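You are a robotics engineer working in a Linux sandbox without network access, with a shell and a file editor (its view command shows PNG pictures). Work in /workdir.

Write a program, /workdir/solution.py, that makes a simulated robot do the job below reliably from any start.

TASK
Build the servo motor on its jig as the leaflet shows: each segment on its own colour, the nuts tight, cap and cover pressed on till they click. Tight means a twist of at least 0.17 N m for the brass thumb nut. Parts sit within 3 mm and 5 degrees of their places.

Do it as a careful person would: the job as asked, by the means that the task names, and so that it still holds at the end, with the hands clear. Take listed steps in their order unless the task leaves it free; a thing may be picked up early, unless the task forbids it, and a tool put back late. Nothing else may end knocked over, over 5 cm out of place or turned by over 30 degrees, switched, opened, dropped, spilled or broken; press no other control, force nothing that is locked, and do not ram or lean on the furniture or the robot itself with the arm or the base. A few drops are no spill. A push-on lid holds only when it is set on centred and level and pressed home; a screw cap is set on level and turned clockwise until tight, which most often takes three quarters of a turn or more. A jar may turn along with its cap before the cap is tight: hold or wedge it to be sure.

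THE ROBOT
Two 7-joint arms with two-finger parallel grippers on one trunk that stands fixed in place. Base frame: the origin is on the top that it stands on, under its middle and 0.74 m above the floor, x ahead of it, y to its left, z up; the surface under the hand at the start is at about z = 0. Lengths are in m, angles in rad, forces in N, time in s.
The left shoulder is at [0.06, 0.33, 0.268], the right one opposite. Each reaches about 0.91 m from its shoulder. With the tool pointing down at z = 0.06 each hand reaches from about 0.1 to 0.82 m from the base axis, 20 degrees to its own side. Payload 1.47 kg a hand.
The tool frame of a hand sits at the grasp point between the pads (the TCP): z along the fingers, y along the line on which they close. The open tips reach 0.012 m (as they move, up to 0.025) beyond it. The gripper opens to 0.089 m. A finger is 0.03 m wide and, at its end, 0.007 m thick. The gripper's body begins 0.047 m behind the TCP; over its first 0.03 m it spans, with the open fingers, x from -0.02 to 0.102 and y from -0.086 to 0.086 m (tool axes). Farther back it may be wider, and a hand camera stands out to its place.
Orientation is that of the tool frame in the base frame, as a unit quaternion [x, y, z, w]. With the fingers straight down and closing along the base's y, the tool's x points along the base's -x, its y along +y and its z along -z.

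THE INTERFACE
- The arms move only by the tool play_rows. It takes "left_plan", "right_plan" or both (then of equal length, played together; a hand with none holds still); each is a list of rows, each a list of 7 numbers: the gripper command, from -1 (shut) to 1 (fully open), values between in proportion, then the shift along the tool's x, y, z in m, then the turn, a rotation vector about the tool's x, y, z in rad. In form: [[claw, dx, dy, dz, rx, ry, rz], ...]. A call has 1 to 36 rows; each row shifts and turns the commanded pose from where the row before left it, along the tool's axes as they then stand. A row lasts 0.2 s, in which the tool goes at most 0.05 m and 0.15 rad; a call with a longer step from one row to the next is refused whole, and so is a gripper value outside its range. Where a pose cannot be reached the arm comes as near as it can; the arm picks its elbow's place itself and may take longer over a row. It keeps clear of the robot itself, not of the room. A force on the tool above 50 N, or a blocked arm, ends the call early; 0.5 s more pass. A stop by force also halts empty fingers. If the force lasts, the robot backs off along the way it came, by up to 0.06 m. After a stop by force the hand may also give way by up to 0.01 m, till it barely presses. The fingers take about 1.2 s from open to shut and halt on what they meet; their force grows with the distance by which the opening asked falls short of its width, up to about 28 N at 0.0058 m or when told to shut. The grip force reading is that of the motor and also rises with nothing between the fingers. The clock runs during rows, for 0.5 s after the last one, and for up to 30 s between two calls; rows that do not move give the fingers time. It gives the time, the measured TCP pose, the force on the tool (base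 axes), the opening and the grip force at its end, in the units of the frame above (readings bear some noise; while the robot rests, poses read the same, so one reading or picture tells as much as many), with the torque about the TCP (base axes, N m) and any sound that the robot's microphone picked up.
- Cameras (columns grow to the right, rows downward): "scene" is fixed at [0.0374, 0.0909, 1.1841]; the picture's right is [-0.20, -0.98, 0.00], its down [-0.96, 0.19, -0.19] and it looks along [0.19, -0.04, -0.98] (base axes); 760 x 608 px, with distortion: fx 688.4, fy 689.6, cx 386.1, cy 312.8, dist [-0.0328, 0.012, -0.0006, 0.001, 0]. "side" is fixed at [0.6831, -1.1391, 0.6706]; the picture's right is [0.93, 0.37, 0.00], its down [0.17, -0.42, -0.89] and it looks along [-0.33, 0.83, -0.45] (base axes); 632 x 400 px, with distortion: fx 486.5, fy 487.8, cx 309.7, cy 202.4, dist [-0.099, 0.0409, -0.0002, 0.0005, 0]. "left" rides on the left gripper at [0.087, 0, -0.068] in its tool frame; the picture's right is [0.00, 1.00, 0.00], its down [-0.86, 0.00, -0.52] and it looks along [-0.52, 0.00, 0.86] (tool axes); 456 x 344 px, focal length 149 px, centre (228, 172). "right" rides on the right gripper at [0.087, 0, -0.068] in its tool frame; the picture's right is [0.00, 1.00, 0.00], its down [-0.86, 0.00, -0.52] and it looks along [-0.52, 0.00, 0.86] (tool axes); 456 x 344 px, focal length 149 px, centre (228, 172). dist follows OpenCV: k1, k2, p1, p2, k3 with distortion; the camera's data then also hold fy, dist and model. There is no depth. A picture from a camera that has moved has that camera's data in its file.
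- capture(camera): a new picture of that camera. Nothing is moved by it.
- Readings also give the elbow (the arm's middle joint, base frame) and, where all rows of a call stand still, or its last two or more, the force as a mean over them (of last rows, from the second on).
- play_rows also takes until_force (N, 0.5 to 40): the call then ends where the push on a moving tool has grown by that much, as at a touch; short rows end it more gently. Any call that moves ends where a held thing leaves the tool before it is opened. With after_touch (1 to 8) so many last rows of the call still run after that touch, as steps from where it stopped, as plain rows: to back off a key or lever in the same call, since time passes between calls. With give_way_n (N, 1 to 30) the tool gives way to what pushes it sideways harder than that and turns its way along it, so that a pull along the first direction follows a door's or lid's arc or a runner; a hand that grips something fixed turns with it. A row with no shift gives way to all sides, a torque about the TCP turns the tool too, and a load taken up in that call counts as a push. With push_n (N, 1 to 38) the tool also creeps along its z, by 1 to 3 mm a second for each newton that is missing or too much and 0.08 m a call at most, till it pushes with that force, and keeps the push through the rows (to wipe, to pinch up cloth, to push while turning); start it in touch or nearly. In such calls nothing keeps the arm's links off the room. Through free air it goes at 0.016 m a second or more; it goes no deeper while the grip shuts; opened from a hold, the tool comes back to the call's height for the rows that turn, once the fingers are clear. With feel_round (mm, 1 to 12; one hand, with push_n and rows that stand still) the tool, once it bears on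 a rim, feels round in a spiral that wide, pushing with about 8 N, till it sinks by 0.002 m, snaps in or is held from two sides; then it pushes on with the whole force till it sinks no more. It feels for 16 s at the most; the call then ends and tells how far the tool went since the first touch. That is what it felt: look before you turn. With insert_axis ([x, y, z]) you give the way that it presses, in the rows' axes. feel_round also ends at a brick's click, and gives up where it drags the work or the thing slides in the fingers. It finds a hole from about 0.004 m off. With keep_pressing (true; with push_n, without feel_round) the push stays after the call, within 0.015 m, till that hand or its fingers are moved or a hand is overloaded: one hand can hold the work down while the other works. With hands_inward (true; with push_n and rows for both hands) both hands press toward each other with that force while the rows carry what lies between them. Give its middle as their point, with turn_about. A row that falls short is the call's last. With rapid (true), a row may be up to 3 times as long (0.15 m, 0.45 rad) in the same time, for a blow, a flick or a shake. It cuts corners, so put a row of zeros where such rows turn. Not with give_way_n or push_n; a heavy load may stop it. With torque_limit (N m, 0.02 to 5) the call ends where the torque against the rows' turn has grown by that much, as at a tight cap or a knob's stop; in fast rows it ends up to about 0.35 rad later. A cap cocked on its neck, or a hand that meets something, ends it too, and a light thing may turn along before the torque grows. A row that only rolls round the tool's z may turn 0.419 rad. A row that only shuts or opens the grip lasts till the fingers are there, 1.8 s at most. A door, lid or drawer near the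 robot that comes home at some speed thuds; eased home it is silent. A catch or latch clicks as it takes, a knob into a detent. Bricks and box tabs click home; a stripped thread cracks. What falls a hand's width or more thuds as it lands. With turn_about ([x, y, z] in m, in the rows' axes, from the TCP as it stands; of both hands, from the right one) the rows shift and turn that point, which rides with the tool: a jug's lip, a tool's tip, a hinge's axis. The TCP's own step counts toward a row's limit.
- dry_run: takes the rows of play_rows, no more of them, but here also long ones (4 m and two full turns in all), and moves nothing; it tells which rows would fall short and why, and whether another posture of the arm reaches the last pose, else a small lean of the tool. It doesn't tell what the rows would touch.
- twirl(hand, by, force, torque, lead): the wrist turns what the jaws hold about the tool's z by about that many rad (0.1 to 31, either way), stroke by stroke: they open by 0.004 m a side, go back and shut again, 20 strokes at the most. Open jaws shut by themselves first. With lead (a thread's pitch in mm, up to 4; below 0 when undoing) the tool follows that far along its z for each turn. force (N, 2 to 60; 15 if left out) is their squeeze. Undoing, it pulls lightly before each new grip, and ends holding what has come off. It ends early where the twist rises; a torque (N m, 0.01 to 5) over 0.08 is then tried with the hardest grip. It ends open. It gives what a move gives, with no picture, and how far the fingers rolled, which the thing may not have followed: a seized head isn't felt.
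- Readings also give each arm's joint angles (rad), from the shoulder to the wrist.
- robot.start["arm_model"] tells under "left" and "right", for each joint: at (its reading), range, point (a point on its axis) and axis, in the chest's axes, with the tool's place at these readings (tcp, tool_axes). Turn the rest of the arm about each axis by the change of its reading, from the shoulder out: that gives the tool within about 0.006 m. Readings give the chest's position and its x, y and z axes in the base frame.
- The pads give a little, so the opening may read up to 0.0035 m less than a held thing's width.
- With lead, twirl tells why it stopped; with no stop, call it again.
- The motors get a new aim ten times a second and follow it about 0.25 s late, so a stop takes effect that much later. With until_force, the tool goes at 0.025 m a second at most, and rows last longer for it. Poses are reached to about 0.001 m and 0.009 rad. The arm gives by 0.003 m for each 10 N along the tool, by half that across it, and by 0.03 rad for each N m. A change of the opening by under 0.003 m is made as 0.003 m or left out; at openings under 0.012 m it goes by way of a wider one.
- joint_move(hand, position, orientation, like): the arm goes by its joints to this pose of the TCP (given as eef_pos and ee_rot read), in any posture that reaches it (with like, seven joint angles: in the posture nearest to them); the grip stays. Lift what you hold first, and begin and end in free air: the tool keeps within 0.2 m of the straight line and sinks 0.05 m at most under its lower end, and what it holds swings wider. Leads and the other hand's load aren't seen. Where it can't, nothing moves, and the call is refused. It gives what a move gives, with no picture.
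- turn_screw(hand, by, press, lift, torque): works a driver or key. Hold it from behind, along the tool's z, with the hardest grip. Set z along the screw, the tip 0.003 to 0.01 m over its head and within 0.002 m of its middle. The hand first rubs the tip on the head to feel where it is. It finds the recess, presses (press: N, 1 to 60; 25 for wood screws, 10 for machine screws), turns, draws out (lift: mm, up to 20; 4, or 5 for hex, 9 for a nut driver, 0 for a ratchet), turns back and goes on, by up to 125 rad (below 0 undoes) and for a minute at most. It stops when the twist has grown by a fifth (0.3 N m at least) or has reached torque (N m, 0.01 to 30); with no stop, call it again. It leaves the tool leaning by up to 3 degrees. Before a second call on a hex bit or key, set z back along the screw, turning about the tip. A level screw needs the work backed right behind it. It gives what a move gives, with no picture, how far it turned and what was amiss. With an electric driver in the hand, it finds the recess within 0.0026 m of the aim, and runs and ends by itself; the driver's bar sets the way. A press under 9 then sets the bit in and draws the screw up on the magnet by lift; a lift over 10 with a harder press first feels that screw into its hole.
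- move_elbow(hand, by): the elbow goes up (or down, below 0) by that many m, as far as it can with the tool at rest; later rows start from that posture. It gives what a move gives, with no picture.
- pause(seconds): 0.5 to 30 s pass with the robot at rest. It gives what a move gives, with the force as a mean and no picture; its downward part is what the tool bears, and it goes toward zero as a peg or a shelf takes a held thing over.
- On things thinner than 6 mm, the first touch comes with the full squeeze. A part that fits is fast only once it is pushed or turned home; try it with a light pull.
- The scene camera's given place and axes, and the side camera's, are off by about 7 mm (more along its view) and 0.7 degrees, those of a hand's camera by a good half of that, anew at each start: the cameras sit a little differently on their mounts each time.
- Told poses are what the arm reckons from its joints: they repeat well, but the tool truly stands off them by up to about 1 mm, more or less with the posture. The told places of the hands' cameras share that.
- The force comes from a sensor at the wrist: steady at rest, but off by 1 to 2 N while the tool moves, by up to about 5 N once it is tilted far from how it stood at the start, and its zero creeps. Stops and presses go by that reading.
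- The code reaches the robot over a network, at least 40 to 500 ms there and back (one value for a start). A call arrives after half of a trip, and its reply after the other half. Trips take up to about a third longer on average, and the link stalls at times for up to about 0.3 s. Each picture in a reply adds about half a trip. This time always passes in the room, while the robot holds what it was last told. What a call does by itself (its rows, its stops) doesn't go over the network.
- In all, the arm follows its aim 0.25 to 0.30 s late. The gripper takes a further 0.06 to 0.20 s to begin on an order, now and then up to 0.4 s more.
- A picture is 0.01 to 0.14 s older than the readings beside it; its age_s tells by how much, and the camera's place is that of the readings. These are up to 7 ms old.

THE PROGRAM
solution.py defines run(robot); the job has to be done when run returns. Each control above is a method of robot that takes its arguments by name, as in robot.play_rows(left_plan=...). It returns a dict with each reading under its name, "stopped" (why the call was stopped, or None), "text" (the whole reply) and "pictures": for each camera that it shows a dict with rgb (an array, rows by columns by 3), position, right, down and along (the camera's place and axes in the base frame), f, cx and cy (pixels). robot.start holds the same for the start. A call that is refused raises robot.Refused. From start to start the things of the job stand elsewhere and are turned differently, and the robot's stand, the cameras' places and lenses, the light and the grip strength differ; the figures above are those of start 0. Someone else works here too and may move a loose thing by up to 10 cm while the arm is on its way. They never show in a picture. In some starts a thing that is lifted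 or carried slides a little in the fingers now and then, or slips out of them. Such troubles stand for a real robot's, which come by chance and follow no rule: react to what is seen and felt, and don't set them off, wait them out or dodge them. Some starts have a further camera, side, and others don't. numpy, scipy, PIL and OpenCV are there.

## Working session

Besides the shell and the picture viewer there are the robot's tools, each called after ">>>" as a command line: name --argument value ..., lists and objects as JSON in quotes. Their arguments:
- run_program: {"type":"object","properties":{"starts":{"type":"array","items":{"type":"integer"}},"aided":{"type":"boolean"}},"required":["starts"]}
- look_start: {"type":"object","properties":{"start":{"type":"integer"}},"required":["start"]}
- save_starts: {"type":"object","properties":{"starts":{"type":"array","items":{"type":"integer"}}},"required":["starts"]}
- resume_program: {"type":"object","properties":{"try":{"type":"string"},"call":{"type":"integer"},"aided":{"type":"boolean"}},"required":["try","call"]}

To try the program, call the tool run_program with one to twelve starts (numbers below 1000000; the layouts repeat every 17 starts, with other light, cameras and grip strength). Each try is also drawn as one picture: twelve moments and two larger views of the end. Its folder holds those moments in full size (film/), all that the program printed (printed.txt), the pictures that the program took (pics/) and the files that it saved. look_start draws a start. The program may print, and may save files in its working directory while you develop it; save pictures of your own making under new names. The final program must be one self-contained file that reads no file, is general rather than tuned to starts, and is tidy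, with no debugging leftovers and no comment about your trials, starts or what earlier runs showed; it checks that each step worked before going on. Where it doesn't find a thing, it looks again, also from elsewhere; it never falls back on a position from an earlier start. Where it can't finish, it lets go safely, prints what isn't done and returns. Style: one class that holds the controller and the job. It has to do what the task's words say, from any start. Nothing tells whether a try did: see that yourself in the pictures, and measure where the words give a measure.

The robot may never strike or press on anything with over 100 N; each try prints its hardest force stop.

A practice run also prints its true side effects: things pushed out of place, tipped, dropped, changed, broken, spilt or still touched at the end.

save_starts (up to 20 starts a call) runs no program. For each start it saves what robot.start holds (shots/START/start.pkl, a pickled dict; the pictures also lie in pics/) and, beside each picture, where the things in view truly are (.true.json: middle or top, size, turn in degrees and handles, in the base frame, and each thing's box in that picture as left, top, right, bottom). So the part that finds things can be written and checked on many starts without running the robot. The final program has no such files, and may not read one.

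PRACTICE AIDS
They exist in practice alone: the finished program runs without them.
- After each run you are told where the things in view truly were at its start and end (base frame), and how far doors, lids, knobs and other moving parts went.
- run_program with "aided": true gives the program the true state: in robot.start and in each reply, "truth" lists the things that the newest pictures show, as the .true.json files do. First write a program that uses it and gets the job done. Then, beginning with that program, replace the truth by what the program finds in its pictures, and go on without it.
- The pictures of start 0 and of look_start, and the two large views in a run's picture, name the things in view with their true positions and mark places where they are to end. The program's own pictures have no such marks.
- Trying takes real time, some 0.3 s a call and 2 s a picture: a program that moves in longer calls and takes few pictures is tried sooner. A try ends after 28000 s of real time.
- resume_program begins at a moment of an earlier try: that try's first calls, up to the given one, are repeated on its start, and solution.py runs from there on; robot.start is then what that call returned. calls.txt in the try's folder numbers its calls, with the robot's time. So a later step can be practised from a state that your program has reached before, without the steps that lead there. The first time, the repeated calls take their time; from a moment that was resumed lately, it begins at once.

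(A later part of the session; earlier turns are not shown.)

```bash
cd /workdir && cat src/c_hand.py src/d_robot.py
```

```text
# ---------------------------------------------------------------- the hand and its grips

SIDES = {'left': 1, 'right': -1}
WIDE = 88.8 * MM
FINGER = (7, 8, 14, 20, 29, 46), (0, 10, 13, 30, 45, 60)
CAMERA = np.array([87, 0, -68]) * MM
WRIST_LENGTH, WRIST_OFFSET = 0.2468, 0.076
UPPER_ARM, FOREARM = (0.0525, 0.293), (0.0775, 0.3425)
UP = np.array([0, 0, 1.0])
MOST_ROWS = 36
POSTS = 3
CARRY_GAP = 11 * MM
TOUCHED, LOOSENED = 'as was asked', 'left the tool'
ANY_YAW = np.arange(24) * 15 * DEG
SURVEY = ((0.3, 1.3), (0.5, 1.05), (0.3, 0.45), (0.55, 0.4), (0.55, -0.2), (0.3, -0.35), (0.55, -0.75), (0.28, -1.15))


def others(parts, part):
    return [other for other in parts if other is not part]


def turn(vector):
    return cv2.Rodrigues(np.asarray(vector, float))[0]


def turn_between(first, second):
    """The rotation vector, in the first frame's axes, that takes it to the second."""
    return Rotation.from_matrix(first.T @ second).as_rotvec()


def pointing_down(yaw, tilt=0):
    """Tool axes with the camera looking towards `yaw`; a tilt leans the hand's body away from the camera."""
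    return turn(UP * yaw) @ np.diag([-1.0, 1, -1]) @ turn([0, tilt, 0])


def yaw_of(axes):
    return np.arctan2(-axes[0, 1], axes[1, 1])


def tip_depth(width):
    """How far the fingertips reach beyond the TCP at this opening."""
    return np.sqrt(0.055 ** 2 - (0.035465 - (WIDE - width) / 2) ** 2) - 0.030


def patch(x0, x1, half_y, z0, z1):
    """Points on a strip of the hand's underside (mm, tool axes) that slopes from z0 at x0 to z1 at x1."""
    along = np.linspace((x0, z0), (x1, z1), int(abs(x1 - x0) / 7) + 2)
    return np.array([(x, y, z) for x, z in along for y in np.linspace(-half_y, half_y, int(half_y / 3.5) + 2)]) * MM


BODY = np.vstack([patch(-22, 22, 50, -47, -47), patch(-32, -32, 50, -90, -90), patch(32, 32, 50, -90, -90),
                  patch(73, 102, 15, -52, -52), patch(30, 73, 6, -105, -66), patch(-56, -30, 16, -79, -79),
                  circle(56, -150, 24)[:, :3], circle(110, -195, 24)[:, :3]])


def hand_points(width):
    """Points on the underside of the fingers and of the palm, camera, plug and wrist, in tool axes."""
    fingers = [(x * MM, side * (width / 2 + out * MM), tip_depth(width) - MM * np.interp(out, *FINGER))
               for out in np.arange(0, 47, 3.5) for x in range(-15, 16, 5) for side in (-1, 1) if out < 25 or abs(x) <= 10]
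    return np.vstack([fingers, BODY])


def grip(width, tips, yaw=0, tilt=0, at=(0, 0), shift=0, cost=0):
    """A way to hold a part (mm): where the TCP is and how the tool stands, in the part's own frame."""
    axes = pointing_down(yaw, tilt)
    middle = np.r_[at + shift * heading(yaw), max(tips, 1.5 + 15 * abs(np.sin(tilt)))] * MM
    return Record(width=width * MM, axes=axes, position=middle - axes[:, 2] * tip_depth(width * MM),
                  cost=cost + 5 * abs(tilt) + 0.15 * abs(shift), then=None)


def grips_across(width, tips, yaws=(0,), tilts=(0, -0.2, 0.2, -0.35), shifts=(0, 5, -5, 10, -10), at=(0, 0)):
    return [grip(width, tips, yaw, tilt, at, shift) for yaw in yaws for tilt in tilts for shift in shifts if not (tilt and shift)]


def segment_grips(before, after, rod_side):
    """Grips on a segment that keep the inner finger off the neighbours that already stand beside its pocket."""
    yaws = (np.pi / 2, -np.pi / 2)
    if not (before and after):
        return [grip(18, 31, yaw, tilt, (0, 4.5 * (before - after))) for yaw in yaws for tilt in (0,)]
    lean = 26 * DEG
    return [grip(14, 44.2 + 15 * np.sin(lean), yaw, -rod_side * np.sign(yaw) * lean, (-2, rod_side * (15 * np.cos(lean) - 5.5)), cost=-2)
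            for yaw in yaws]


def bench_grips(part):
    """All the ways to hold a part that is only being moved about the bench."""
    kind, tilts, both_ways = part.kind, (0, -0.2, 0.2, -0.35, 0.35, -0.5), np.array([-90, 90]) * DEG
    if part.model is not SHAPES[kind]:
        half, radius, _, top = part.model.blocks[0, 2:] / MM
        across = grips_across(2 * radius, max(top / 2 - 8, 2), (0, np.pi), tilts, (0, 5, -5)) * (kind != 'housing')
        return across + grips_across(2 * half, max(top - 18, 2), both_ways, tilts, (0,)) * (kind != 'rotor')
    if kind.endswith('segment'):
        return grips_across(18, 31, both_ways, tilts, (0, 5, -5)) + grips_across(14, 44.5, both_ways, (0,), (0, 5, -5), (-2, 0))
    if kind == 'cover':
        return grips_across(40, 4, (0, np.pi), tilts) + grips_across(34, 4, both_ways, tilts)
    if kind == 'housing':
        return grips_across(7, 50, (0,), tilts, (0,), (0, 43.3)) + grips_across(7, 50, (0,), tilts, (0,), (0, -43.3))
    if kind == 'shield':
        return grips_across(38.7, 17, ANY_YAW[:8], tilts[:4], (0,))
    return grips_across(12, 78, (0,), tilts, (0,)) if kind == 'rotor' else grips_across(2 * part.model.radius / MM, 3, (0,), tilts)


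def tipping_grips(part):
    """Slanting grips by which a part is tipped a quarter turn, x axis upward: off its side onto its foot, or off its head onto its side.

    Each also tells the shape that the part has then, and what the grip has become.
    """
    standing, lying = SHAPES[part.kind], SHAPES[part.kind].lying
    shapes = [(lying, lying.middle), (standing, 29 * MM if part.kind == 'rotor' else standing.top / 2)]
    (_, middle), (model, middle_after) = shapes if part.model is lying else shapes[::-1]
    if part.kind == 'housing':
        holds = [grip(8.5, 36, 0, 55 * DEG, (20, side * 43.3)) for side in (-1, 1)]
    elif part.kind == 'rotor':
        holds = [grip(42, 15, 0, 49 * DEG, (-1, 0))]
    else:
        holds = [grip(2 * lying.blocks[0, 3] / MM, middle / MM - 6, yaw, tilt * DEG, (-10 if part.kind.endswith('segment') else -7, 0))
                 for yaw, tilt in ((0, 55), (np.pi, -35))[:1 + (part.model is lying)]]
    tip = turn([0, -np.pi / 2, 0])
    for hold in holds:
        position, axes = tip @ (hold.position - UP * middle) + UP * middle_after, tip @ hold.axes
        lowest = (position + hand_points(hold.width) @ axes.T)[:, 2].min()
        hold.model, hold.then = model, Record(width=hold.width, axes=axes, position=position + UP * max(0, 1.5 * MM - lowest))
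    return holds


def turns_of(model):
    """The turns after which a shape is the same."""
    return np.arange(0, 2 * np.pi - 0.01, model.period) if model.period else ANY_YAW


def hold_pose(hold, pose, foot=0):
    """The tool's position and axes for a grip on a part at this pose (x, y, yaw) with its foot at this height."""
    about = turn(UP * pose[2])
    return np.r_[pose[:2], foot] + about @ hold.position, about @ hold.axes


def blocks_at(model, pose, foot=0):
    """A thing's blocks where it stands, as rows of x, y, half sizes, corner radius, top and yaw."""
    blocks = model.blocks
    return np.c_[pose[:2] + blocks[:, :2] @ turn(UP * pose[2])[:2, :2].T, blocks[:, 2:5], blocks[:, 5] + foot, np.full(len(blocks), pose[2])]


def gaps_beside(blocks, points):
    """The level distance from each point to each block."""
    x, y, half_x, half_y, radius, _, yaw = blocks.T
    dx, dy = points[..., :1] - x, points[..., 1:2] - y
    along, across = abs(dx * np.cos(yaw) + dy * np.sin(yaw)) - half_x, abs(dy * np.cos(yaw) - dx * np.sin(yaw)) - half_y
    return np.hypot(np.maximum(along, 0), np.maximum(across, 0)) + np.minimum(np.maximum(along, across), 0) - radius


def cheapest_path(costs, start, goal):
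    """The cells from start to goal through a grid of costs over x, y and yaw, the last of which goes round."""
    index, links = np.arange(costs.size).reshape(costs.shape), []
    for move in itertools.product((0, 1), (-1, 0, 1), (-1, 0, 1)):
        if move > (0, 0, 0):
            inner = np.s_[move[0]:, max(move[1], 0):costs.shape[1] + min(move[1], 0)]
            ends = index[inner].ravel(), np.roll(index, move, (0, 1, 2))[inner].ravel()
            links.append((norm(move) * (costs.flat[ends[0]] + costs.flat[ends[1]]), *ends))
    weights, *ends = np.hstack(links)
    graph = csr_matrix((weights, np.array(ends, int)), (costs.size, costs.size))
    onward = dijkstra(graph, directed=False, indices=index[tuple(goal)], return_predecessors=True)[1]
    path = [index[tuple(start)]]
    while onward[path[-1]] >= 0:
        path.append(onward[path[-1]])
    return np.transpose(np.unravel_index(path, costs.shape))


def step(kind, grips, touches, foot, entry, at=(0, 0), yaws=ANY_YAW, release=None, clicks=False, probes=None):
    """One part's way onto the jig (mm, jig frame).

    Its foot may first meet the jig at `entry` and ends at `foot`; where the hand cannot take it that far, it is let go
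    at `release`. `touches` are the ways to set the fingertips on its top once it is there. A large part that is caught
    is tried at its `probes` (shifts and turns); a small one feels its way in.
    """
    return Record(kind=kind, grips=grips, touches=touches, foot=foot * MM, entry=entry * MM, at=np.array(at) * MM, yaws=yaws,
                  release=(release or foot) * MM, clicks=clicks, probes=probes)


def near_rods(*degrees):
    return (RODS[:, None] + np.array(degrees) * DEG).ravel()


NEAR = np.c_[circle(1.1, 0, 6)[[0, 3, 1, 4, 2, 5], 1::-1], np.zeros(6)]
PROBES = np.vstack([NEAR, np.c_[circle(2.1, 0, 10)[[0, 5, 1, 6, 9, 4, 2, 7, 8, 3], 1::-1], np.zeros(10)]])
TURNING_PROBES = np.vstack([[(0, 0, DEG), (0, 0, -DEG)], NEAR, NEAR + (0, 0, DEG), NEAR - (0, 0, DEG), PROBES[6:]])
FIRST_BEARING = step('bearing', grips_across(32, 5, shifts=(0, 4, -4)), [grip(0, 10)], 28, 34, yaws=near_rods(165, 180, 195), release=30)
UP_TO_NUTS = [
    step('ring', grips_across(80, 2, shifts=(0,)), [grip(52, 10)], 75, 79, yaws=near_rods(0, 60), probes=PROBES),
    step('rotor', grips_across(12, 78, shifts=(0,)), [grip(0, 139)], 29, 85, probes=PROBES),
    step('housing', grips_across(7, 51, (0, np.pi), (0,), (0,), (0, 43.3)), [grip(0, 68, yaw, at=(0, 43.3)) for yaw in (np.pi / 2, -np.pi / 2)],
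         28, 85, yaws=near_rods(-50, -30, -10), release=63, probes=PROBES),
    step('bearing', grips_across(32, 2), [grip(19, 10)], 92, 168, release=98),
    step('shield', grips_across(38.7, 17, ANY_YAW[:8], shifts=(0,)), grips_across(28, 27, ANY_YAW[:8], (0,), (0,)), 92, 168,
         yaws=RODS, probes=TURNING_PROBES),
    *(step('nut', grips_across(24, 5.5, shifts=(0, 4, -4)), [grip(0, 14)], 106.5, 117, 54 * heading(rod),
           rod + np.array([0, 20, -20, 180, 200, 160]) * DEG, release=111.5) for rod in RODS),
]
AFTER_NUTS = [
    step('seal', grips_across(26, 4), [grip(16, 10)], 114, 168, release=120.5),
    step('spacer', grips_across(18, 3), [grip(12, 10)], 126, 168),
    step('pulley', grips_across(34.8, 8), [grip(19, 22)], 136, 168),
    step('cover', [grip(40, 5, tilt=-0.2), grip(40, 5, shift=-10)], [grip(0, 14, shift=-11)], 33.6, 40, (-67.3, 0), (0,), clicks=True),
    step('cap', grips_across(15.6, 5), [grip(0, 14)], 160, 168, clicks=True),
]
TRIES = 8


class ServoBuilder:
    """Finds the jig and the parts, and builds the motor step by step."""

    def __init__(self, robot):
        self.robot = robot
        self.now = robot.start
        chest = np.array(robot.start['chest position'])
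        self.arms = {}
        for hand in SIDES:
            model = {name: np.array(value, float) for name, value in robot.start['arm_model'][hand].items()}
            self.arms[hand] = Record(at=model['at'], limits=model['range'], points=model['point'] + chest, axes=model['axis'],
                                     tcp=model['tcp'] + chest, tool=model['tool_axes'].T, shoulder=model['point'][1] + chest)
        self.aims = {hand: self.pose(hand) for hand in SIDES}
        self.opening = {hand: WIDE for hand in SIDES}
        self.mounts = {hand: np.zeros(6) for hand in SIDES}
        self.jig = {}
        self.colours = []
        self.loose = []
        self.built = []
        self.tight = False
        self.misses = []
        self.mishaps = []
        self.target = None
        self.held = None
        self.active = None
        self.room = None

    # ------------------------------------------------------------ readings and plain moves

    def pose(self, hand):
        return np.array(self.now[hand + '_eef_pos']), Rotation.from_quat(self.now[hand + '_ee_rot']).as_matrix()

    def height(self, hand):
        return self.now[hand + '_eef_pos'][2]

    def width(self, hand):
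        return self.now[hand + '_grip_width']

    def note(self, hand, reply, aim=None):
        """Takes in the reply to a move towards an aim; gives why it stopped, and raises if the part in the hand is gone."""
        self.now = reply
        stopped = reply['stopped'] or ''
        if aim is None or stopped and TOUCHED not in stopped:
            aim = self.pose(hand)
        elif stopped:
            start, way = self.aims[hand][0], aim[0] - self.aims[hand][0]
            aim = start + way * ((self.pose(hand)[0] - start) @ way) / (way @ way), aim[1]
        self.aims[hand] = aim
        if LOOSENED in stopped:
            self.now = self.robot.pause(seconds=1.5)
        if self.held and self.width(hand) < max(self.opening[hand] + 0.4 * MM, self.held.grip.width - 5 * MM):
            held, self.held = self.held, None
            position, axes = self.pose(hand)
            held.part.pose = np.r_[(position - axes @ held.grip.axes.T @ held.grip.position)[:2], 0]
            held.part.lost, held.part.fallen, held.part.foot = True, True, position[2] - held.grip.position[2]
            self.loose.append(held.part)
            raise RuntimeError(f'the {held.part.kind} slipped out of the fingers')
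        return stopped

    def follow(self, hand, poses, **options):
        """Takes the tool through poses, one to a row; each row makes up for the rounding of the last."""
        claw, (position, axes), rows = float(np.clip(2 * self.opening[hand] / WIDE - 1, -1, 1)), self.aims[hand], []
        for point, frame in poses:
            row = np.round(np.r_[(point - position) @ axes, turn_between(axes, frame)], 4)
            rows.append([claw, *row.tolist()])
            position, axes = position + axes @ row[:3], axes @ turn(row[3:])
        reply = self.robot.play_rows(**{hand + '_plan': rows}, **options)
        return self.note(hand, reply, None if 'push_n' in options or 'out of reach' in reply['text'] else (position, axes))

    def glide(self, hand, position, axes=None, pace=30 * MM, **options):
        """A straight move at so much a row; gives why it stopped, if it did."""
        goal = self.aims[hand][1] if axes is None else axes
        for _ in range(8):
            here, stand = self.aims[hand]
            roll = turn_between(stand, goal)
            length = max(norm(position - here) / pace, norm(roll) / 0.12)
            shares = eased(length) if pace > 10 * MM else np.linspace(0, 1, int(length) + 2)[1:]
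            poses = [(here + share * (position - here), stand @ turn(share * roll)) for share in shares[:MOST_ROWS]]
            stopped = self.follow(hand, poses, **options)
            if LOOSENED not in stopped and (stopped or len(shares) <= MOST_ROWS):
< truncated lines 290-293 >
...th):
        self.opening[hand] = min(width, WIDE)
        self.glide(hand, *self.aims[hand])
        return self.width(hand)

    def move(self, hand, position, axes=None):
        """A straight move through free air; tells whether the arm reached its end."""
        stopped = self.glide(hand, position, axes)
        if stopped:
            raise RuntimeError(f'the {hand} arm was stopped: {stopped}')
        return norm(self.pose(hand)[0] - position) < 4 * MM

    def lower(self, hand, z, force=4, pace=2 * MM):
        """Straight down to this height; tells whether it met something on the way."""
        here = self.aims[hand][0]
        return z < here[2] - 0.2 * MM and bool(self.glide(hand, np.r_[here[:2], z], pace=pace, until_force=force))

    # ------------------------------------------------------------ the arms' reach

    def forward(self, hand, joints):
        """The tool's position and axes at these joint angles, and how they change with each."""
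        arm, about, shift, axes, points = self.arms[hand], np.eye(3), np.zeros(3), [], []
        for axis, point, change in zip(arm.axes, arm.points, joints - arm.at):
            axes.append(about @ axis)
            points.append(about @ point + shift)
            about = about @ turn(axis * change)
            shift = points[-1] - about @ point
        position = about @ arm.tcp + shift
        return position, about @ arm.tool, np.vstack([np.cross(axes, position - points).T, np.transpose(axes)])

    def solve(self, hand, position, axes, joints):
        """Joint angles for a pose, near the given ones."""
        for _ in range(25):
            here, stand, slopes = self.forward(hand, joints)
            error = np.r_[position - here, stand @ turn_between(stand, axes)]
            if norm(error) < 2e-4:
                break
            change = slopes.T @ np.linalg.solve(slopes @ slopes.T + 1e-4 * np.eye(6), error)
            joints = np.clip(joints + change / max(1, norm(change) / 0.4), *self.arms[hand].limits.T)
        return joints

    def wrist(self, hand, position, axes):
        """The wrist's bearing, level distance and height as seen from the shoulder, for one position or an array of them."""
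        x, y, z = np.moveaxis(position - WRIST_LENGTH * axes[:, 2] - self.arms[hand].shoulder, -1, 0)
        return np.arctan2(y, x), np.hypot(x, y), z

    def upright_posture(self, hand, position, axes):
        """Joint angles with the elbow straight above the line from the shoulder to the wrist."""
        bearing, out, up = self.wrist(hand, position, axes)
        upper, fore, span = norm(UPPER_ARM), norm(FOREARM), np.hypot(out - WRIST_OFFSET, up)
        lift = np.arccos(np.clip((upper ** 2 + span ** 2 - fore ** 2) / (2 * upper * span), -1, 1))
        bend = np.arccos(np.clip((upper ** 2 + fore ** 2 - span ** 2) / (2 * upper * fore), -1, 1))
        shoulder = np.arctan2(out - WRIST_OFFSET, up) - lift - np.arctan2(*UPPER_ARM)
        elbow = np.pi - bend + np.arctan2(*UPPER_ARM) + np.arctan2(*FOREARM)
        roll = -wrap(yaw_of(axes) - bearing - np.pi)
        guess = np.array([-SIDES[hand] * bearing, shoulder, 0, elbow, 0, np.pi - shoulder - elbow, -SIDES[hand] * roll])
        return self.solve(hand, position, axes, np.clip(guess, *self.arms[hand].limits.T))

    def reaches(self, hand, position, axes):
        """Whether the upright posture takes the tool to a pose with all joints clear of their limits."""
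        joints = self.upright_posture(hand, position, axes)
        return norm(self.forward(hand, joints)[0] - position) < MM and abs(joints[:, None] - self.arms[hand].limits).min() > 0.1

    def strain(self, hand, position, axes, lift=50 * MM):
        """How awkward a pose is for the arm, with room to lift from it; infinite where it is out of reach."""
        bearing, out, up = self.wrist(hand, position, axes)
        far, near = np.hypot(out - WRIST_OFFSET, up + lift), np.hypot(out, up)
        roll = abs(wrap(yaw_of(axes) - bearing - np.pi))
        own = self.arms[hand].shoulder[:2]

        def distance(shoulder, point=np.zeros(3)):
            return np.linalg.norm((position + axes @ point)[..., :2] - shoulder, axis=-1)

        inner = np.minimum(distance(own), distance(own, CAMERA) - 0.03)
        across = np.min([distance(own * (1, -1), point) + slack for point, slack in ((0 * UP, 0), (-WRIST_LENGTH * UP, 0), (CAMERA, 0.045))], 0)
        beyond = (far > 0.64) | (near < 0.19) | (roll > 2.85) | (inner < 0.095) | (abs(bearing) > 2.3) | (across < 0.2)
        limits = ramp(far, 0.56, 0.64), ramp(near, 0.25, 0.19), ramp(across, 0.27, 0.2), ramp(inner, 0.115, 0.085)
        return np.where(beyond, np.inf, 3 * np.sum(np.square(limits), 0) + 0.1 * roll + 1.5 * ramp(roll, 2.4, 2.85))[()]

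    def within_reach(self, hand, position, axes, z):
        """The point at this height over a position, moved in or out as far as the upright posture needs."""
        point = np.r_[position[:2], z]
        bearing, out, up = self.wrist(hand, point, axes)
        nearest, farthest = (WRIST_OFFSET + np.sqrt(max(span ** 2 - up ** 2, 0.09 ** 2)) for span in (0.15, 0.638))
        return point + heading3(bearing) * (np.clip(out, nearest, farthest) - out)

    # ------------------------------------------------------------ room to move

    def obstacles(self, without=None, motor=True, loose=True):
        """The blocks of the robot's mast, bases and feet, the jig, the loose things and what is built so far."""
        blocks = [[(0, 0, 0, 0, 0.04, 1, 0)], [(*arm.shoulder[:2], 0, 0, 0.05, 0.15, 0) for arm in self.arms.values()],
                  [(0, 0, 0, 0, 0.055, 0.03, 0)], [(*arm.shoulder[:2], 0, 0, 0.068, 0.02, 0) for arm in self.arms.values()]]
        blocks += [blocks_at(JIG, pose) for pose in list(self.jig.values())[:motor]]
        blocks += [blocks_at(part.model, part.pose, part.foot) for part in self.loose * loose + self.built * motor
                   if part is not without and not part.lost]
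        return np.vstack(blocks)

    def gap(self, points, blocks):
        """The least distance from the points to the blocks, and that to the fixed things of the room."""
        blocks = blocks[gaps_beside(blocks, points.mean(0)) < 0.25]
        to_blocks = np.maximum(gaps_beside(blocks, points), points[:, 2:] - blocks[:, 5]).min(initial=1)
        return to_blocks, np.maximum(self.room[tuple(cell_of(points).T)], points[:, 2:] - LEVELS).min()

    def body(self, hand):
        """Points of the hand as it is now, and of what it holds, in tool axes."""
        points = hand_points(self.width(hand))
        if self.held:
            hold, outline = self.held.grip, self.held.part.model.outline[:, :3]
            foot = np.vstack([outline * (share, share, 0) for share in (1, 0.7, 0.35)]) - UP * self.held.sag
            points = np.vstack([points, (foot - hold.position) @ hold.axes])
        return points

    def awkwardness(self, hand, position, axes, width, blocks):
        """The cost of a tool pose by its reach and the room round it; infinite where it cannot be taken."""
        cost = self.strain(hand, position, axes)
        if cost == np.inf:
            return cost
        to_blocks, to_room = self.gap(position + hand_points(width) @ axes.T, blocks)
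        if to_blocks < -6 * MM:
            return np.inf
        cost += 2 * sum(hand == side and norm(position - point) < 15 * MM and norm(turn_between(axes, frame)) < 0.2 for side, point, frame in self.mishaps)
        return cost + 2.5 * ramp(to_blocks, 10 * MM, 0) ** 2 + 60 * ramp(to_blocks, 1.5 * MM, -6 * MM) + 12 * ramp(to_room, 25 * MM, 0) ** 2

    def hover(self, hand, position, axes, margin=18 * MM):
        """The lowest point straight above a position at which the hand is clear of everything."""
        points, blocks = position + self.body(hand) @ axes.T, self.obstacles()[POSTS:]
        for lift in np.arange(0, 0.2, 8 * MM):
            if min(self.gap(points + UP * lift, blocks)[0], points[:, 2].min() + lift) > margin:
                break
        return position + UP * lift

    def rise(self, hand, z=None):
        """Straight up, gently at first: to this height or into free air, as far as the arm reaches there."""
        here, axes = self.aims[hand]
        z = self.hover(hand, here, axes)[2] if z is None else z
        if z > here[2] + MM:
            self.glide(hand, np.r_[here[:2], min(z, here[2] + 7 * MM)], pace=3.5 * MM)
        if z > here[2] + 8 * MM:
            self.glide(hand, np.r_[here[:2], z], pace=20 * MM)

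    def travel(self, hand, position, axes):
        """From free air to free air, as low as the things on the way allow; ends as near as the arm's reach allows."""
        if self.active not in (None, hand):
            self.park(self.active)
        self.active = hand
        (here, stand), points, blocks = self.pose(hand), self.body(hand), self.obstacles()

        def least_gap(poses):
            return min(min(self.gap(point + points @ frame.T, blocks)) for point, frame, *_ in poses)

        needed, routes = min(30 * MM, least_gap([(here, stand), (position, axes)]) - 3 * MM), []
        for z in np.arange(max(here[2], position[2]), 0.47, 25 * MM):
            first, last = self.within_reach(hand, here, stand, z), self.within_reach(hand, position, axes, z)
            begin = self.solve(hand, first, stand, np.array(self.now[hand + '_joint angles']))
            end = self.upright_posture(hand, last, axes)
            poses = [self.forward(hand, joints) for joints in np.linspace(begin, end, 8 + int(10 * norm(end - begin)))]
            poses += [(point, stand) for point in np.linspace(here, first, 5)] + [(point, axes) for point in np.linspace(last, position, 5)]
            routes.append((least_gap(poses), -z, first, last, begin, end))
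            if routes[-1][0] >= needed:
                break
        _, _, first, last, begin, end = max(routes, key=lambda route: route[:2])
        if norm(first - here) > 4 * MM:
            self.move(hand, first)
        for joints in np.linspace(begin, end, int(abs(end[0] - begin[0]) / 1.2) + 2)[1:-1]:
            self.swing(hand, *self.forward(hand, joints)[:2], joints)
        self.swing(hand, last, axes, end)
        if norm(last - position) > 0.5 * MM:
            self.move(hand, position, axes)

    def swing(self, hand, position, axes, joints):
        reply = self.robot.joint_move(hand=hand, position=position.tolist(), like=joints.tolist(),
                                      orientation=Rotation.from_matrix(axes).as_quat().tolist())
        stopped = self.note(hand, reply, (position, axes))
        if stopped and LOOSENED not in stopped:
            raise RuntimeError(f'the {hand} arm was stopped: {stopped}')

    def route(self, hand, position, axes):
        """Poses, a row apart, that take the held part to above a pose: low over the mat, round the other things, up beside the jig."""
        (here, stand), blocks, points = self.aims[hand], self.obstacles(), self.body(hand) @ axes.T
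        gaps = gaps_beside(blocks, GRID[::2, ::2])
        tops = (gaps < 13 * MM) * blocks[:, 5]
        everything = np.maximum(tops.max(2), ((self.room[::2, ::2] < 25 * MM) * LEVELS).max(2))
        to_climb = np.maximum(tops[..., POSTS:].max(2), ((self.room[::2, ::2] < 4 * MM) * np.minimum(LEVELS, 0.12)).max(2))

        def clear_height(places, angle, ground=everything):
            turned = points @ turn(UP * angle).T
            cells = cell_of(places[..., None, :2] + turned[:, :2]) // 2
            return (ground[cells[..., 0], cells[..., 1]] - turned[:, 2]).max(-1) + CARRY_GAP

        def on_jig(places):
            return gaps_beside(blocks_at(JIG, self.jig[hand])[:1], places)[..., 0] < 30 * MM

        ends = np.array([np.r_[here[:2], wrap(yaw_of(stand) - yaw_of(axes))], np.r_[position[:2], 0]])
        first, last = cell_of(np.array([ends.min(0) - 0.16, ends.max(0) + 0.16])) // 4 * 4
        places = GRID[first[0]:last[0] + 1:4, first[1]:last[1] + 1:4]
        crowding = ramp(gaps.min(2)[tuple(np.moveaxis(cell_of(places) // 2, -1, 0))], 80 * MM, 20 * MM)
        heights = np.dstack([np.maximum(clear_height(places, angle), on_jig(places) * max(here[2], position[2])) for angle in ANY_YAW])
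        strains = np.dstack([self.strain(hand, np.dstack([places, heights[..., k]]), turn(UP * angle) @ axes, 0) for k, angle in enumerate(ANY_YAW)])
        costs = 1 + crowding[..., None] + (heights - heights.min()) / (12 * MM) + np.minimum(strains, 500)
        steps = np.array([4 * CELL, 4 * CELL, ANY_YAW[1]])
        nodes = np.round((ends - np.r_[places[0, 0], 0]) / steps).astype(int) % costs.shape
        path = cheapest_path(costs, *nodes) * steps + np.r_[places[0, 0], 0]
        path = np.vstack([ends[0], path, ends[1]])
        path[::-1, 2] = np.unwrap(path[::-1, 2])
        for _ in range(4):
            path[1:-1] = (path[:-2] + 2 * path[1:-1] + path[2:]) / 4
        z = maximum_filter(np.array([clear_height(place, place[2], to_climb) for place in path]), 5, mode='nearest')
        z[-1] = max(z[-1], position[2])
        z = np.maximum(z, on_jig(path) * z[on_jig(path)].max(initial=0))
        path = np.vstack([np.r_[ends[0, :2], path[0, 2], here[2]], np.c_[path, z]])
        changes = np.diff(path, axis=0) / (22 * MM, 22 * MM, 0.13, 25 * MM)
        changes[changes[:, 3] < 0, 3] *= 2
        rows = np.r_[0, np.linalg.norm(changes, axis=1).cumsum()]
        marks = rows[-1] * eased(rows[-1])
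        path = np.transpose([np.interp(marks, rows, column) for column in path.T])
        return [(np.array([x, y, z]), turn(UP * angle) @ axes) for x, y, angle, z in path]

    def carry(self, position, axes):
        """Takes the held part to the free air above a pose."""
        hand = self.held.hand
        self.rise(hand)
        for _ in range(4):
            poses = self.route(hand, position, axes)
            for begin in range(0, len(poses), MOST_ROWS):
                stopped = self.follow(hand, poses[begin:begin + MOST_ROWS])
                if stopped and LOOSENED not in stopped:
                    raise RuntimeError(f'the {hand} arm was stopped: {stopped}')
                if norm(self.aims[hand][0] - poses[begin:begin + MOST_ROWS][-1][0]) > 3 * MM:
                    break
            if norm(self.aims[hand][0][:2] - position[:2]) < 10 * MM:
                self.move(hand, np.r_[position[:2], self.aims[hand][0][2]], axes)
                return
        raise RuntimeError(f'the {hand} arm cannot carry the {self.held.part.kind} there')

    def polar_pose(self, hand, radius, bearing, z):
        """A pose by its distance and outward bearing from the shoulder, with the camera looking back."""
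        bearing *= SIDES[hand]
        return np.r_[self.arms[hand].shoulder[:2] + radius * heading(bearing), z], pointing_down(bearing + np.pi)

    def park(self, hand):
        self.active = None
        self.travel(hand, *self.polar_pose(hand, 0.47, 1.1, 0.36))
        self.active = None
```

```bash
cd /workdir && cat src/e_look.py; cat solution.py; cat tools/dev.py tools/wrapper.py
```

```text
    # ------------------------------------------------------------ looking

    def look(self, hand):
        return make_view(self.robot.capture(camera=hand)['pictures'][hand], self.mounts[hand])

    def map_room(self, heights):
        """Keeps, for each height level, how far each cell is from anything fixed that reaches it."""
        heights = cv2.morphologyEx(cv2.morphologyEx(heights, cv2.MORPH_OPEN, np.ones((3, 3))), cv2.MORPH_CLOSE, np.ones((7, 7)))
        self.room = np.dstack([CELL * cv2.distanceTransform((heights < level - 15 * MM).astype('u1'), cv2.DIST_L2, 3) for level in LEVELS])

    def survey(self):
        """Pictures of the whole bench from above everything that stands on it."""
        views = []
        for hand in SIDES:
            for radius, bearing in SURVEY:
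                self.travel(hand, *self.polar_pose(hand, radius, bearing, 0.34))
                views.append(self.look(hand))
        return views

    def views_round(self, hand, xy, stations, back=35 * MM):
        """Pictures of a place with the camera so far back from it; a station is a turn away from the easiest yaw, and a height."""
        views, bearing = [], self.wrist(hand, np.r_[xy, 0], pointing_down(0))[0]
        for away, z in stations:
            axes = pointing_down(bearing + np.pi + away)
            position = self.within_reach(hand, np.r_[xy, z] + axes[:, 0] * (back - CAMERA[0]), axes, z)
            while position[2] < 0.34 and min(self.gap(position + self.body(hand) @ axes.T, self.obstacles())) < 20 * MM:
                position = self.within_reach(hand, position, axes, position[2] + 20 * MM)
            if self.strain(hand, position, axes, -10 * MM) < np.inf:
                self.travel(hand, position, axes)
                views.append(self.look(hand))
        return views

    def calibrate(self, hand, guess):
        """Finds the camera's mount and the jig's pose, as this arm reckons it, from close pictures of the jig."""
        views = self.views_round(hand, guess[:2], ((0, 0.27), (-0.7, 0.18), (-2.1, 0.18), (0.7, 0.18), (2.1, 0.18)))
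        numbers, agreement = fit_edges(views, JIG_RIMS, guess, [5 * MM, 5 * MM, 2 * DEG] + [4 * MM] * 3 + [0.007] * 3,
                                       (8, 6, 4, 3, 2, 2), JIG_TABS)
        if agreement < 0.45 or norm(numbers[3:6]) > 25 * MM:
            raise RuntimeError(f'the {hand} camera did not make out the jig')
        self.jig[hand], self.mounts[hand][:] = numbers[:3], numbers[3:9]
        return views

    def read_colours(self, views):
        """The colour of each pocket: the two of each colour that suit the pictures best."""
        spots = np.vstack([circle(3, 28, 6, (31, 0)), circle(2.5, 12, 4, (55, 0))])
        spots = placed(around(spots, POCKETS), next(iter(self.jig.values()))).reshape(len(POCKETS), -1, 5)
        votes = {colour: sum(sample(likeness(view.raw, colour), project(view, spots)).mean(1) for view in views) for colour in COLOURS}
        return max(set(itertools.permutations(COLOURS * 2)), key=lambda order: sum(votes[colour][k] for k, colour in enumerate(order)))

    def off_fixtures(self):
        """The cells in which a loose part can stand."""
        fixed = np.vstack([blocks_at(JIG, next(iter(self.jig.values())))[:1], self.obstacles()[:2 * POSTS]])
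        return gaps_beside(fixed, GRID).min(2) > 3 * MM

    def get_bearings(self):
        """Finds the jig, its colours, the parts and the fixed things round them."""
        self.map_room(np.zeros(CELLS, 'f4'))
        for hand in SIDES:
            self.move(hand, np.r_[self.pose(hand)[0][:2], 0.36])
        self.park('right')
        views = self.survey()
        found = sightings(views, JIG, np.ones(CELLS, bool), most=4)
        if not found or found[0][0] < 0.07:
            raise RuntimeError('the jig is not to be seen')
        self.map_room(carve(views))
        close = [view for hand in ('right', 'left') for view in self.calibrate(hand, found[0][1])]
        self.colours = self.read_colours(close)
        self.take_stock(views + close, np.ones(CELLS, bool), 0.1)
        heights = carve(views + close)
        for block in self.obstacles()[2 * POSTS:]:
            heights[gaps_beside(block[None], GRID)[..., 0] < 20 * MM] = 0
        self.map_room(heights)

    def ledges(self):
        """The surfaces of the jig and the motor on which a part could come to rest: their cells by their heights."""
        blocks = self.obstacles(motor=True, loose=False)[2 * POSTS:]
        blocks = blocks[blocks[:, 3] + blocks[:, 4] > 15 * MM]
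        tops = ((gaps_beside(blocks, GRID) < 6 * MM) * blocks[:, 5]).max(2)
        return {float(top): tops == top for top in np.unique(tops)[1:]}

    def take_stock(self, views, region, least):
        """Brings the list of loose parts up to date within a region of the bench; lost ones may also lie on their side or on the jig."""
        open_to_doubt = [part for part in self.loose if part.lost or region[tuple(cell_of(part.pose))] and not part.fallen]
        settled = [part for part in self.loose + self.built if not any(part is other for other in open_to_doubt)]
        wanted = {kind: model.count - sum(part.kind == kind for part in settled) for kind, model in SHAPES.items()}
        lost, spotted, bench = {part.kind for part in self.loose if part.lost}, [], region & self.off_fixtures()
        for kind in filter(wanted.get, wanted):
            for foot, cells in [(0, bench)] + list(self.ledges().items() if kind in lost else ()):
                spotted += spot(views, kind, cells & region, foot, kind in lost)
        for thing in spotted:
            thing.score /= 2 ** sum(thing.kind == kind and norm(thing.pose[:2] - place) < 12 * MM for kind, place in self.misses)
            thing.score *= not any(overlap(thing, part) for part in settled if part.kind == thing.kind or not part.job)
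        for thing in recognise([thing for thing in spotted if thing.score > least], wanted):
            known = [part for part in open_to_doubt if part.kind == thing.kind]
            if known:
                old = min(known, key=lambda part: norm(part.pose[:2] - thing.pose[:2]))
                open_to_doubt, self.loose = others(open_to_doubt, old), others(self.loose, old)
                thing.fallen = old.lost or thing.model is not SHAPES[thing.kind]
            self.loose.append(thing)

    def candidates(self, kind):
        """The loose parts of a kind. Lost parts are looked for round their last place, and everywhere if none of this kind is left."""
        def known():
            return [part for part in self.loose if part.kind == kind and not part.lost]

        def views_near(xy):
            hand = min(SIDES, key=lambda hand: abs(norm(xy - self.arms[hand].shoulder[:2]) - 0.4))
            return self.views_round(hand, xy, ((0, 0.3), (-0.8, 0.2), (-2.2, 0.2), (0.8, 0.2), (2.2, 0.2)))

        for place in [part.pose[:2] for part in self.loose if part.lost and part.kind == kind]:
            self.take_stock(views_near(place), np.linalg.norm(GRID - place, axis=2) < 0.25, 0.25)
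        if not known():
            self.take_stock(self.survey() + views_near(self.jig['left'][:2]), np.ones(CELLS, bool), 0.07)
        if not known():
            raise RuntimeError(f'the {kind} is not to be seen')
        return known()

    def station_over(self, hand, part, yaw):
        """A pose with the camera close above a part, or as nearly as the arm can, and the tool near this yaw."""
        top, blocks, wishes, stations = part.foot + part.model.top, self.obstacles(), [], []
        for away, share, tilt in itertools.product((0, 0.8, -0.8, 1.6, -1.6, 2.4, -2.4), (1, 0.5, 0, -0.5), (0, -0.25, 0.25, -0.45)):
            axes = pointing_down(yaw + away, tilt)
            position = np.r_[part.pose[:2] - share * (axes @ CAMERA)[:2], top + 55 * MM]
            wishes.append((0.3 * abs(away) + 3 * (1 - share) + 4 * abs(tilt) + self.strain(hand, position, axes, 20 * MM) / 2, position, axes))
        for cost, position, axes in sorted(wishes, key=lambda wish: wish[0]):
            if stations and cost > min(station[0] for station in stations) - 15 * 55 * MM:
                break
            position = self.hover(hand, position, axes)
            to_room = self.gap(position + self.body(hand) @ axes.T, blocks)[1]
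            stations.append((cost + 15 * (position[2] - top) + 10 * ramp(to_room, 25 * MM, 0) + self.strain(hand, position, axes, 0) / 2, position, axes))
        return min(stations, key=lambda station: station[0])[1:]

    def inspect(self, hand, part, yaw):
        """Looks at a part closely and gives it its exact pose and, after a fall, which way up it is."""
        self.travel(hand, *self.station_over(hand, part, yaw))
        views, fits = seen_from([self.look(hand)], part.foot), []
        for model in attitudes(part.kind, part.fallen):
            pose, score = settle(views, model, part.pose[:2], cluttered=True)
            for flip in (0, np.pi) if model.period > np.pi and part.kind != 'rotor' else (0,):
                spread = 3 * MM, 3 * MM, 10 * DEG * bool(model.period)
                numbers, agreement = fit_edges(views, model.rims, pose + (0, 0, flip), spread, (4, 3, 2, 1.5), swell=0.5)
                fits.append((score * (agreement + 0.02 * np.cos(numbers[2] - part.pose[2])), score, agreement, model, numbers[:3]))
        _, score, agreement, model, pose = max(fits, key=lambda fit: fit[0])
        if score > 0.2 and agreement > 0.25:
            part.model, part.pose, part.seen_by = model, pose, hand
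            part.inverted = part.fallen and shows_underside(views[0], part)
        elif part.job:
            part.seen_by = hand
        else:
            self.lose(part, f'the {part.kind} is no longer where it was seen')

    def lose(self, part, trouble):
        part.lost, part.job = True, None
        self.misses.append((part.kind, part.pose[:2]))
        raise RuntimeError(trouble)
import sys,os; sys.path.insert(0,'/workdir/tools')
from dev import *
import dev, job
START=int(os.getcwd().split('start')[-1])
KINDS={1:('red segment','bearing','cap','rotor'),3:('green segment','nut','cover','housing'),9:('yellow segment','spacer','ring','pulley'),10:('rotor','seal','cap','housing','cover')}[START]
def overturn(b,j):
    p=next((p for p in b.loose if p.kind==j.kind and p.fallen),None) or b.candidates(j.kind)[0]
    p.fallen=p.inverted=True; p.seen_by=None; old=job.shows_underside; job.shows_underside=lambda v,q:q.model is SHAPES[q.kind]
    try: cycle(b,j,1)
    finally: job.shows_underside=old
    return p
def topple(b,j):
    w=cycle(b,j); b.take(w); h=w.hand; g=b.held.grip; p=w.part
    seats=[np.r_[s,y] for s in b.free_spots(p.pose[:2])[:1] for y in ANY_YAW]; bl=b.obstacles()
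    seat=min(seats,key=lambda s:b.awkwardness(h,*hold_pose(g,s),g.width,bl))
    b.come_down(h,*hold_pose(g,seat,.045)); P,A=b.aims[h]
    b.move(h,P,A@turn([0,.3 if j.kind=='rotor' else 1.05,0])); b.lower(h,P[2]-.04,3,.002); b.let_go(b.loose,seat,0); b.set_opening(h,.05 if j.kind=='rotor' else .02); b.rise(h,.2); return p
def one(b,k):
    j=job_for(b,k); log('## ==== STEP',k,'call',b.robot.n)
    p=topple(b,j) if k in('rotor','housing') else overturn(b,j)
    if k not in UNDERSIDES: p.lost=True
    b.do(cycle,b,j)
    if k in UNDERSIDES:
        log('## should be inverted now'); p=overturn(b,j); p.lost=k=='ring'; b.do(cycle,b,j)
def body(b):
    b.get_bearings()
    for k in KINDS:
        try: one(b,k)
        except Exception: log(traceback.format_exc()); say('FAIL',k,traceback.format_exc()[-150:])
        b.clear_hands()
def run(robot): dev.main(robot,body)
"""dev wrapper: logs calls and (aided) truth comparisons"""
import sys,time,json,pickle,traceback,re
sys.path[:0]=['/workdir','/workdir/tools']
import numpy as np, cv2, shutil
shutil.copy('/workdir/job.py','job_used.py')
import job
from job import *
np.set_printoptions(precision=1,suppress=True,linewidth=220)
T0=time.time(); LOG=open('log.txt','w',buffering=1); OUT=[]
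def log(*a): print(*a,file=LOG)
def say(*a): log('##',*a); OUT.append(' '.join(map(str,a)))
job.print=say
NAME={'bearing':'bearing','yellow':'yellow segment','green':'green segment','red stator':'red segment','bus ring':'ring','housing':'housing','rotor':'rotor','shield':'shield','seal':'seal','spacer':'spacer','pulley':'pulley','nut':'nut','cover':'cover','cap':'cap'}
def kind(n): return next((v for k,v in NAME.items() if k in n),n)
def tpose(t):
    k=kind(t['name']); c=np.array(t['centre'][:2]); y=t['yaw']*DEG
    if k=='shield': y+=np.pi/2; c=c-0.0087*heading(y)
    if k=='cover': y+=np.pi/2
    return np.r_[c,y]
class Proxy:
    def __init__(s,r): s.r=r; s.start=r.start; s.Refused=r.Refused; s.n=0; s.truth=[]
    def __getattr__(s,name):
        f=getattr(s.r,name)
        def g(**k):
            s.n+=1
            try: o=f(**k)
            except s.r.Refused as e: log(s.n,name,'REFUSED',e,{a:np.round(b,3).tolist() if a!='hand' else b for a,b in k.items() if 'plan' not in a}); raise
            if name=='capture':
                t=o.get('truth',[]); s.truth=t['things'] if isinstance(t,dict) else t; s.pic=o['pictures']; log(s.n,'capture',k['camera']); return o
            if name=='dry_run': log(s.n,name,o['text']); return o
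            h=k.get('hand') or ('left' if 'left_plan' in k else 'right')
            R=Rotation.from_quat(o[h+'_ee_rot']).as_matrix()
            ex=[l for l in o['text'].split('\n') if not l.startswith(('left_','right_','chest','t:','stops so','stopped','left joints','right joints','head pan'))]
            log(s.n,f"t={o['t']:.0f}",name[:5],h[0],np.array(o[h+'_eef_pos'])*1000,f"y={yaw_of(R)/DEG:.0f} w={o[h+'_grip_width']*1000:.1f} F={o[h+'_wrist_force']}",
                {a:b for a,b in k.items() if a in('until_force','push_n','feel_round','by','torque')} or '',np.round(o[h+'_joint angles'],1).tolist() if name=='joint_move' else '',f'[{time.time()-T0:.0f}]',re.sub(r'; the commanded.*|stopped in | \((left|right) hand\)','',o['stopped'] or '').replace('the force on the tool changed by as much as was asked','TOUCH'),*ex)
            return o
        return g
class Dev(ServoBuilder):
    peek=True; n=0
    def true(s,k,near,hand=None,name=None):
        if hand:
            p=s.robot.capture(camera=hand)['pictures'][hand]
            if name: s.save(p,name,hand)
        c=[t for t in s.robot.truth if kind(t['name'])==k and (k!='nut' or name=='slip' or norm(np.array(t['centre'][:2])-near[:2])<.03)]
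        return min(c,key=lambda t:norm(np.array(t['centre'][:len(near)])-near)) if c else None
    def save(s,p,name,hand):
        name=f'{s.robot.n:04d}_{name}'.replace(' ','_'); cv2.imwrite(name+'.png',p['rgb'][:,:,::-1])
        P,R=s.pose(hand); j={k:(x.tolist() if hasattr(x,'tolist') else x) for k,x in p.items() if k!='rgb'}|dict(tcp=P.tolist(),axes=R.tolist(),mount=s.mounts[hand].tolist(),hand=hand,truth=s.robot.truth,width=s.width(hand),jig=s.jig[hand].tolist() if hand in s.jig else None)
        if s.held: j|=dict(kind=s.held.part.kind,gp=s.held.grip.position.tolist(),ga=s.held.grip.axes.tolist())
        json.dump(j,open(name+'.json','w'))
    def look(s,hand):
        v=super().look(hand); s.save(s.robot.pic[hand],'look',hand); s.lastlook=s.robot.n; return v
    def get_bearings(s):
        super().get_bearings()
        log('## jig',{h:(j*[1000,1000,1/DEG]) for h,j in s.jig.items()},{h:m*1000 for h,m in s.mounts.items()},s.colours,len(s.loose),'parts')
    def inspect(s,hand,part,yaw):
        p0=part.pose.copy()
        try: super().inspect(hand,part,yaw)
        finally:
            t=s.true(part.kind,part.pose[:2]); ly=part.model is not SHAPES[part.kind]
            if part.fallen or ly: log('## fallen',part.kind,'call',s.lastlook,'lying' if ly else 'inverted' if part.inverted else 'upright',part.pose*[1000,1000,1/DEG],'foot',round(part.foot*1000),'LOST'*part.lost,'true',t and (np.array(t['centre'])*1000,t['tilt'],t['yaw']))
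            elif t: log('## inspect',part.kind,hand,'shift',(part.pose-p0)[:2]*1000,'err',(part.pose-tpose(t))[:2]*1000,round(wrap(part.pose[2]-tpose(t)[2])/DEG,1) if SHAPES[part.kind].period else '',t['tilt'])
    def take_stock(s,views,region,least):
        lost={p.kind for p in s.loose if p.lost}; t=time.time(); super().take_stock(views,region,least)
        if lost: log('## stock',len(views),[(p.kind,'L'*(p.model is not SHAPES[p.kind]),(p.pose[:2]*1000).round().tolist(),round(p.foot*1000),round(p.score,2),'LOST'*p.lost) for p in s.loose if p.kind in lost],round(time.time()-t))
    def tip(s,way):
        log('## tip',way.part.kind,way.hand,round(way.cost,1),s.now[way.hand+'_joint angles']); super().tip(way); log('   joints',s.now[way.hand+'_joint angles'])
    def inhand(s,tag):
        h=s.held.hand; P,R=s.pose(h); k=s.held.part.kind; g=s.held.grip
        c=P+R@((np.array([0,0,SHAPES[k].top/2])-g.position)@g.axes)
        t=s.true(k,c,h,tag+'_'+k)
        if t and s.held.part.model is SHAPES[k] and abs(g.axes[2,2])>.85:
            e=(np.r_[tpose(t)[:2],t['centre'][2]]-c)@R*1000; log('##',tag,k,'inhand err',e,'tilt',t['tilt'])
            if norm(e)>2.2 or t['tilt']>2: OUT.append(f"[{tag} {k} {e} tilt {t['tilt']}]")
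    def take(s,way):
        log('## take',way.part.kind,way.hand,'cost',round(way.cost,1),'gripcost',round(way.grip.cost,1),'seat',way.seat*[1000,1000,1/DEG])
        super().take(way)
        s.t_take=s.now['t']
        if s.peek and not way.part.fallen: s.inhand('grasp')
    def come_down(s,hand,position,axes,spare=0):
        r=super().come_down(hand,position,axes,spare)
        if s.peek and s.held and position[2]-s.held.grip.position[2]>.03: s.inhand('over')
        return r
    def note(s,hand,reply,aim=None):
        held=s.held
        try: return super().note(hand,reply,aim)
        except RuntimeError:
            P=s.pose(hand)[0]; say(f"SLIP {held.part.kind} after {s.now['t']-getattr(s,'t_take',0):.0f}s foot {(P[2]-held.grip.position[2])*1000:.0f} d_jig {norm(P[:2]-s.jig[hand][:2])*1000:.0f}")
            if s.peek:
                t=s.true(held.part.kind,P[:2],hand,'slip')
                if t: say('->',(np.array(t['centre'])-np.r_[P[:2],0])*1000,'tilt',t['tilt'])
            raise
    def put_down(s,seat):
        OUT.append(f'[put down {s.held.part.kind}]'); super().put_down(seat)
    def fit(s,j):
        log('## ==== STEP',j.kind,'call',s.robot.n); 
        try: pickle.dump({k:v for k,v in s.__dict__.items() if k not in('robot','room','now') and not callable(v)},open(f'state_{s.robot.n:04d}.pkl','wb'))
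        except Exception as e: log('nopickle',e)
        super().fit(j)
        if s.peek:
            p=s.built[-1]; t=s.true(p.kind,np.r_[p.pose[:2],p.foot],s.active,'done_'+p.kind)
            if t:
                e=(tpose(t)-p.pose)[:2]*1000; dz=(t['foot_top_z'][0]-j.foot)*1000; log('## done',j.kind,e,'dz',round(dz),'tilt',t['tilt'])
                if norm(e)>2.5 or abs(dz)>1.5 or t['tilt']>2: OUT.append(f"[done {j.kind} {e} dz {dz:.0f} tilt {t['tilt']}]")
    def map_room(s,heights):
        super().map_room(heights); np.save('heights.npy',heights.astype('f2'))
def main(robot,body=lambda b:b.run(),peek=True):
    t=time.time(); b=Dev(Proxy(robot)); b.peek=peek and 'truth' in robot.start
    try: body(b)
    except Exception: log(traceback.format_exc()); OUT.append('EXC '+traceback.format_exc()[-260:])
    OUT[:]=[o for o in OUT if not o.startswith(('caught','felt')) and 'slipped out' not in o]
    print(' | '.join(OUT)[-700:]); print('built',len(b.built),'calls',b.robot.n,'sim',b.now['t'],'real',round(time.time()-t))
def restore(b,d,n):
    st=pickle.load(open(f'/workdir/runs/{d}/state_{n:04d}.pkl','rb')); b.__dict__.update(st); b.map_room(np.load(f'/workdir/runs/{d}/heights.npy').astype('f4')); b.robot.n=n

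def job_for(b,kind):
    if kind.endswith('segment'): return b.segment_step(b.colours.index(kind.split()[0]),[])
    return next(j for j in [FIRST_BEARING]+UP_TO_NUTS+AFTER_NUTS if j.kind==kind)
def cycle(b,j,tips=9):
    """the program's own loop, stopped when the part is ready for the jig or after so many tips"""
    for _ in range(9):
        way=b.checked_way(j)
        if norm(way.seat[:2]-b.seat_pose(way.hand,j,0)[:2])<MM: return way
        b.take(way)
        if way.grip.then: b.tip(way); tips-=1
        b.put_down(way.seat); b.rise(way.hand)
        if not tips: return way
import sys; sys.path.insert(0,'/workdir/tools'); import dev
def run(robot): dev.main(robot)
```

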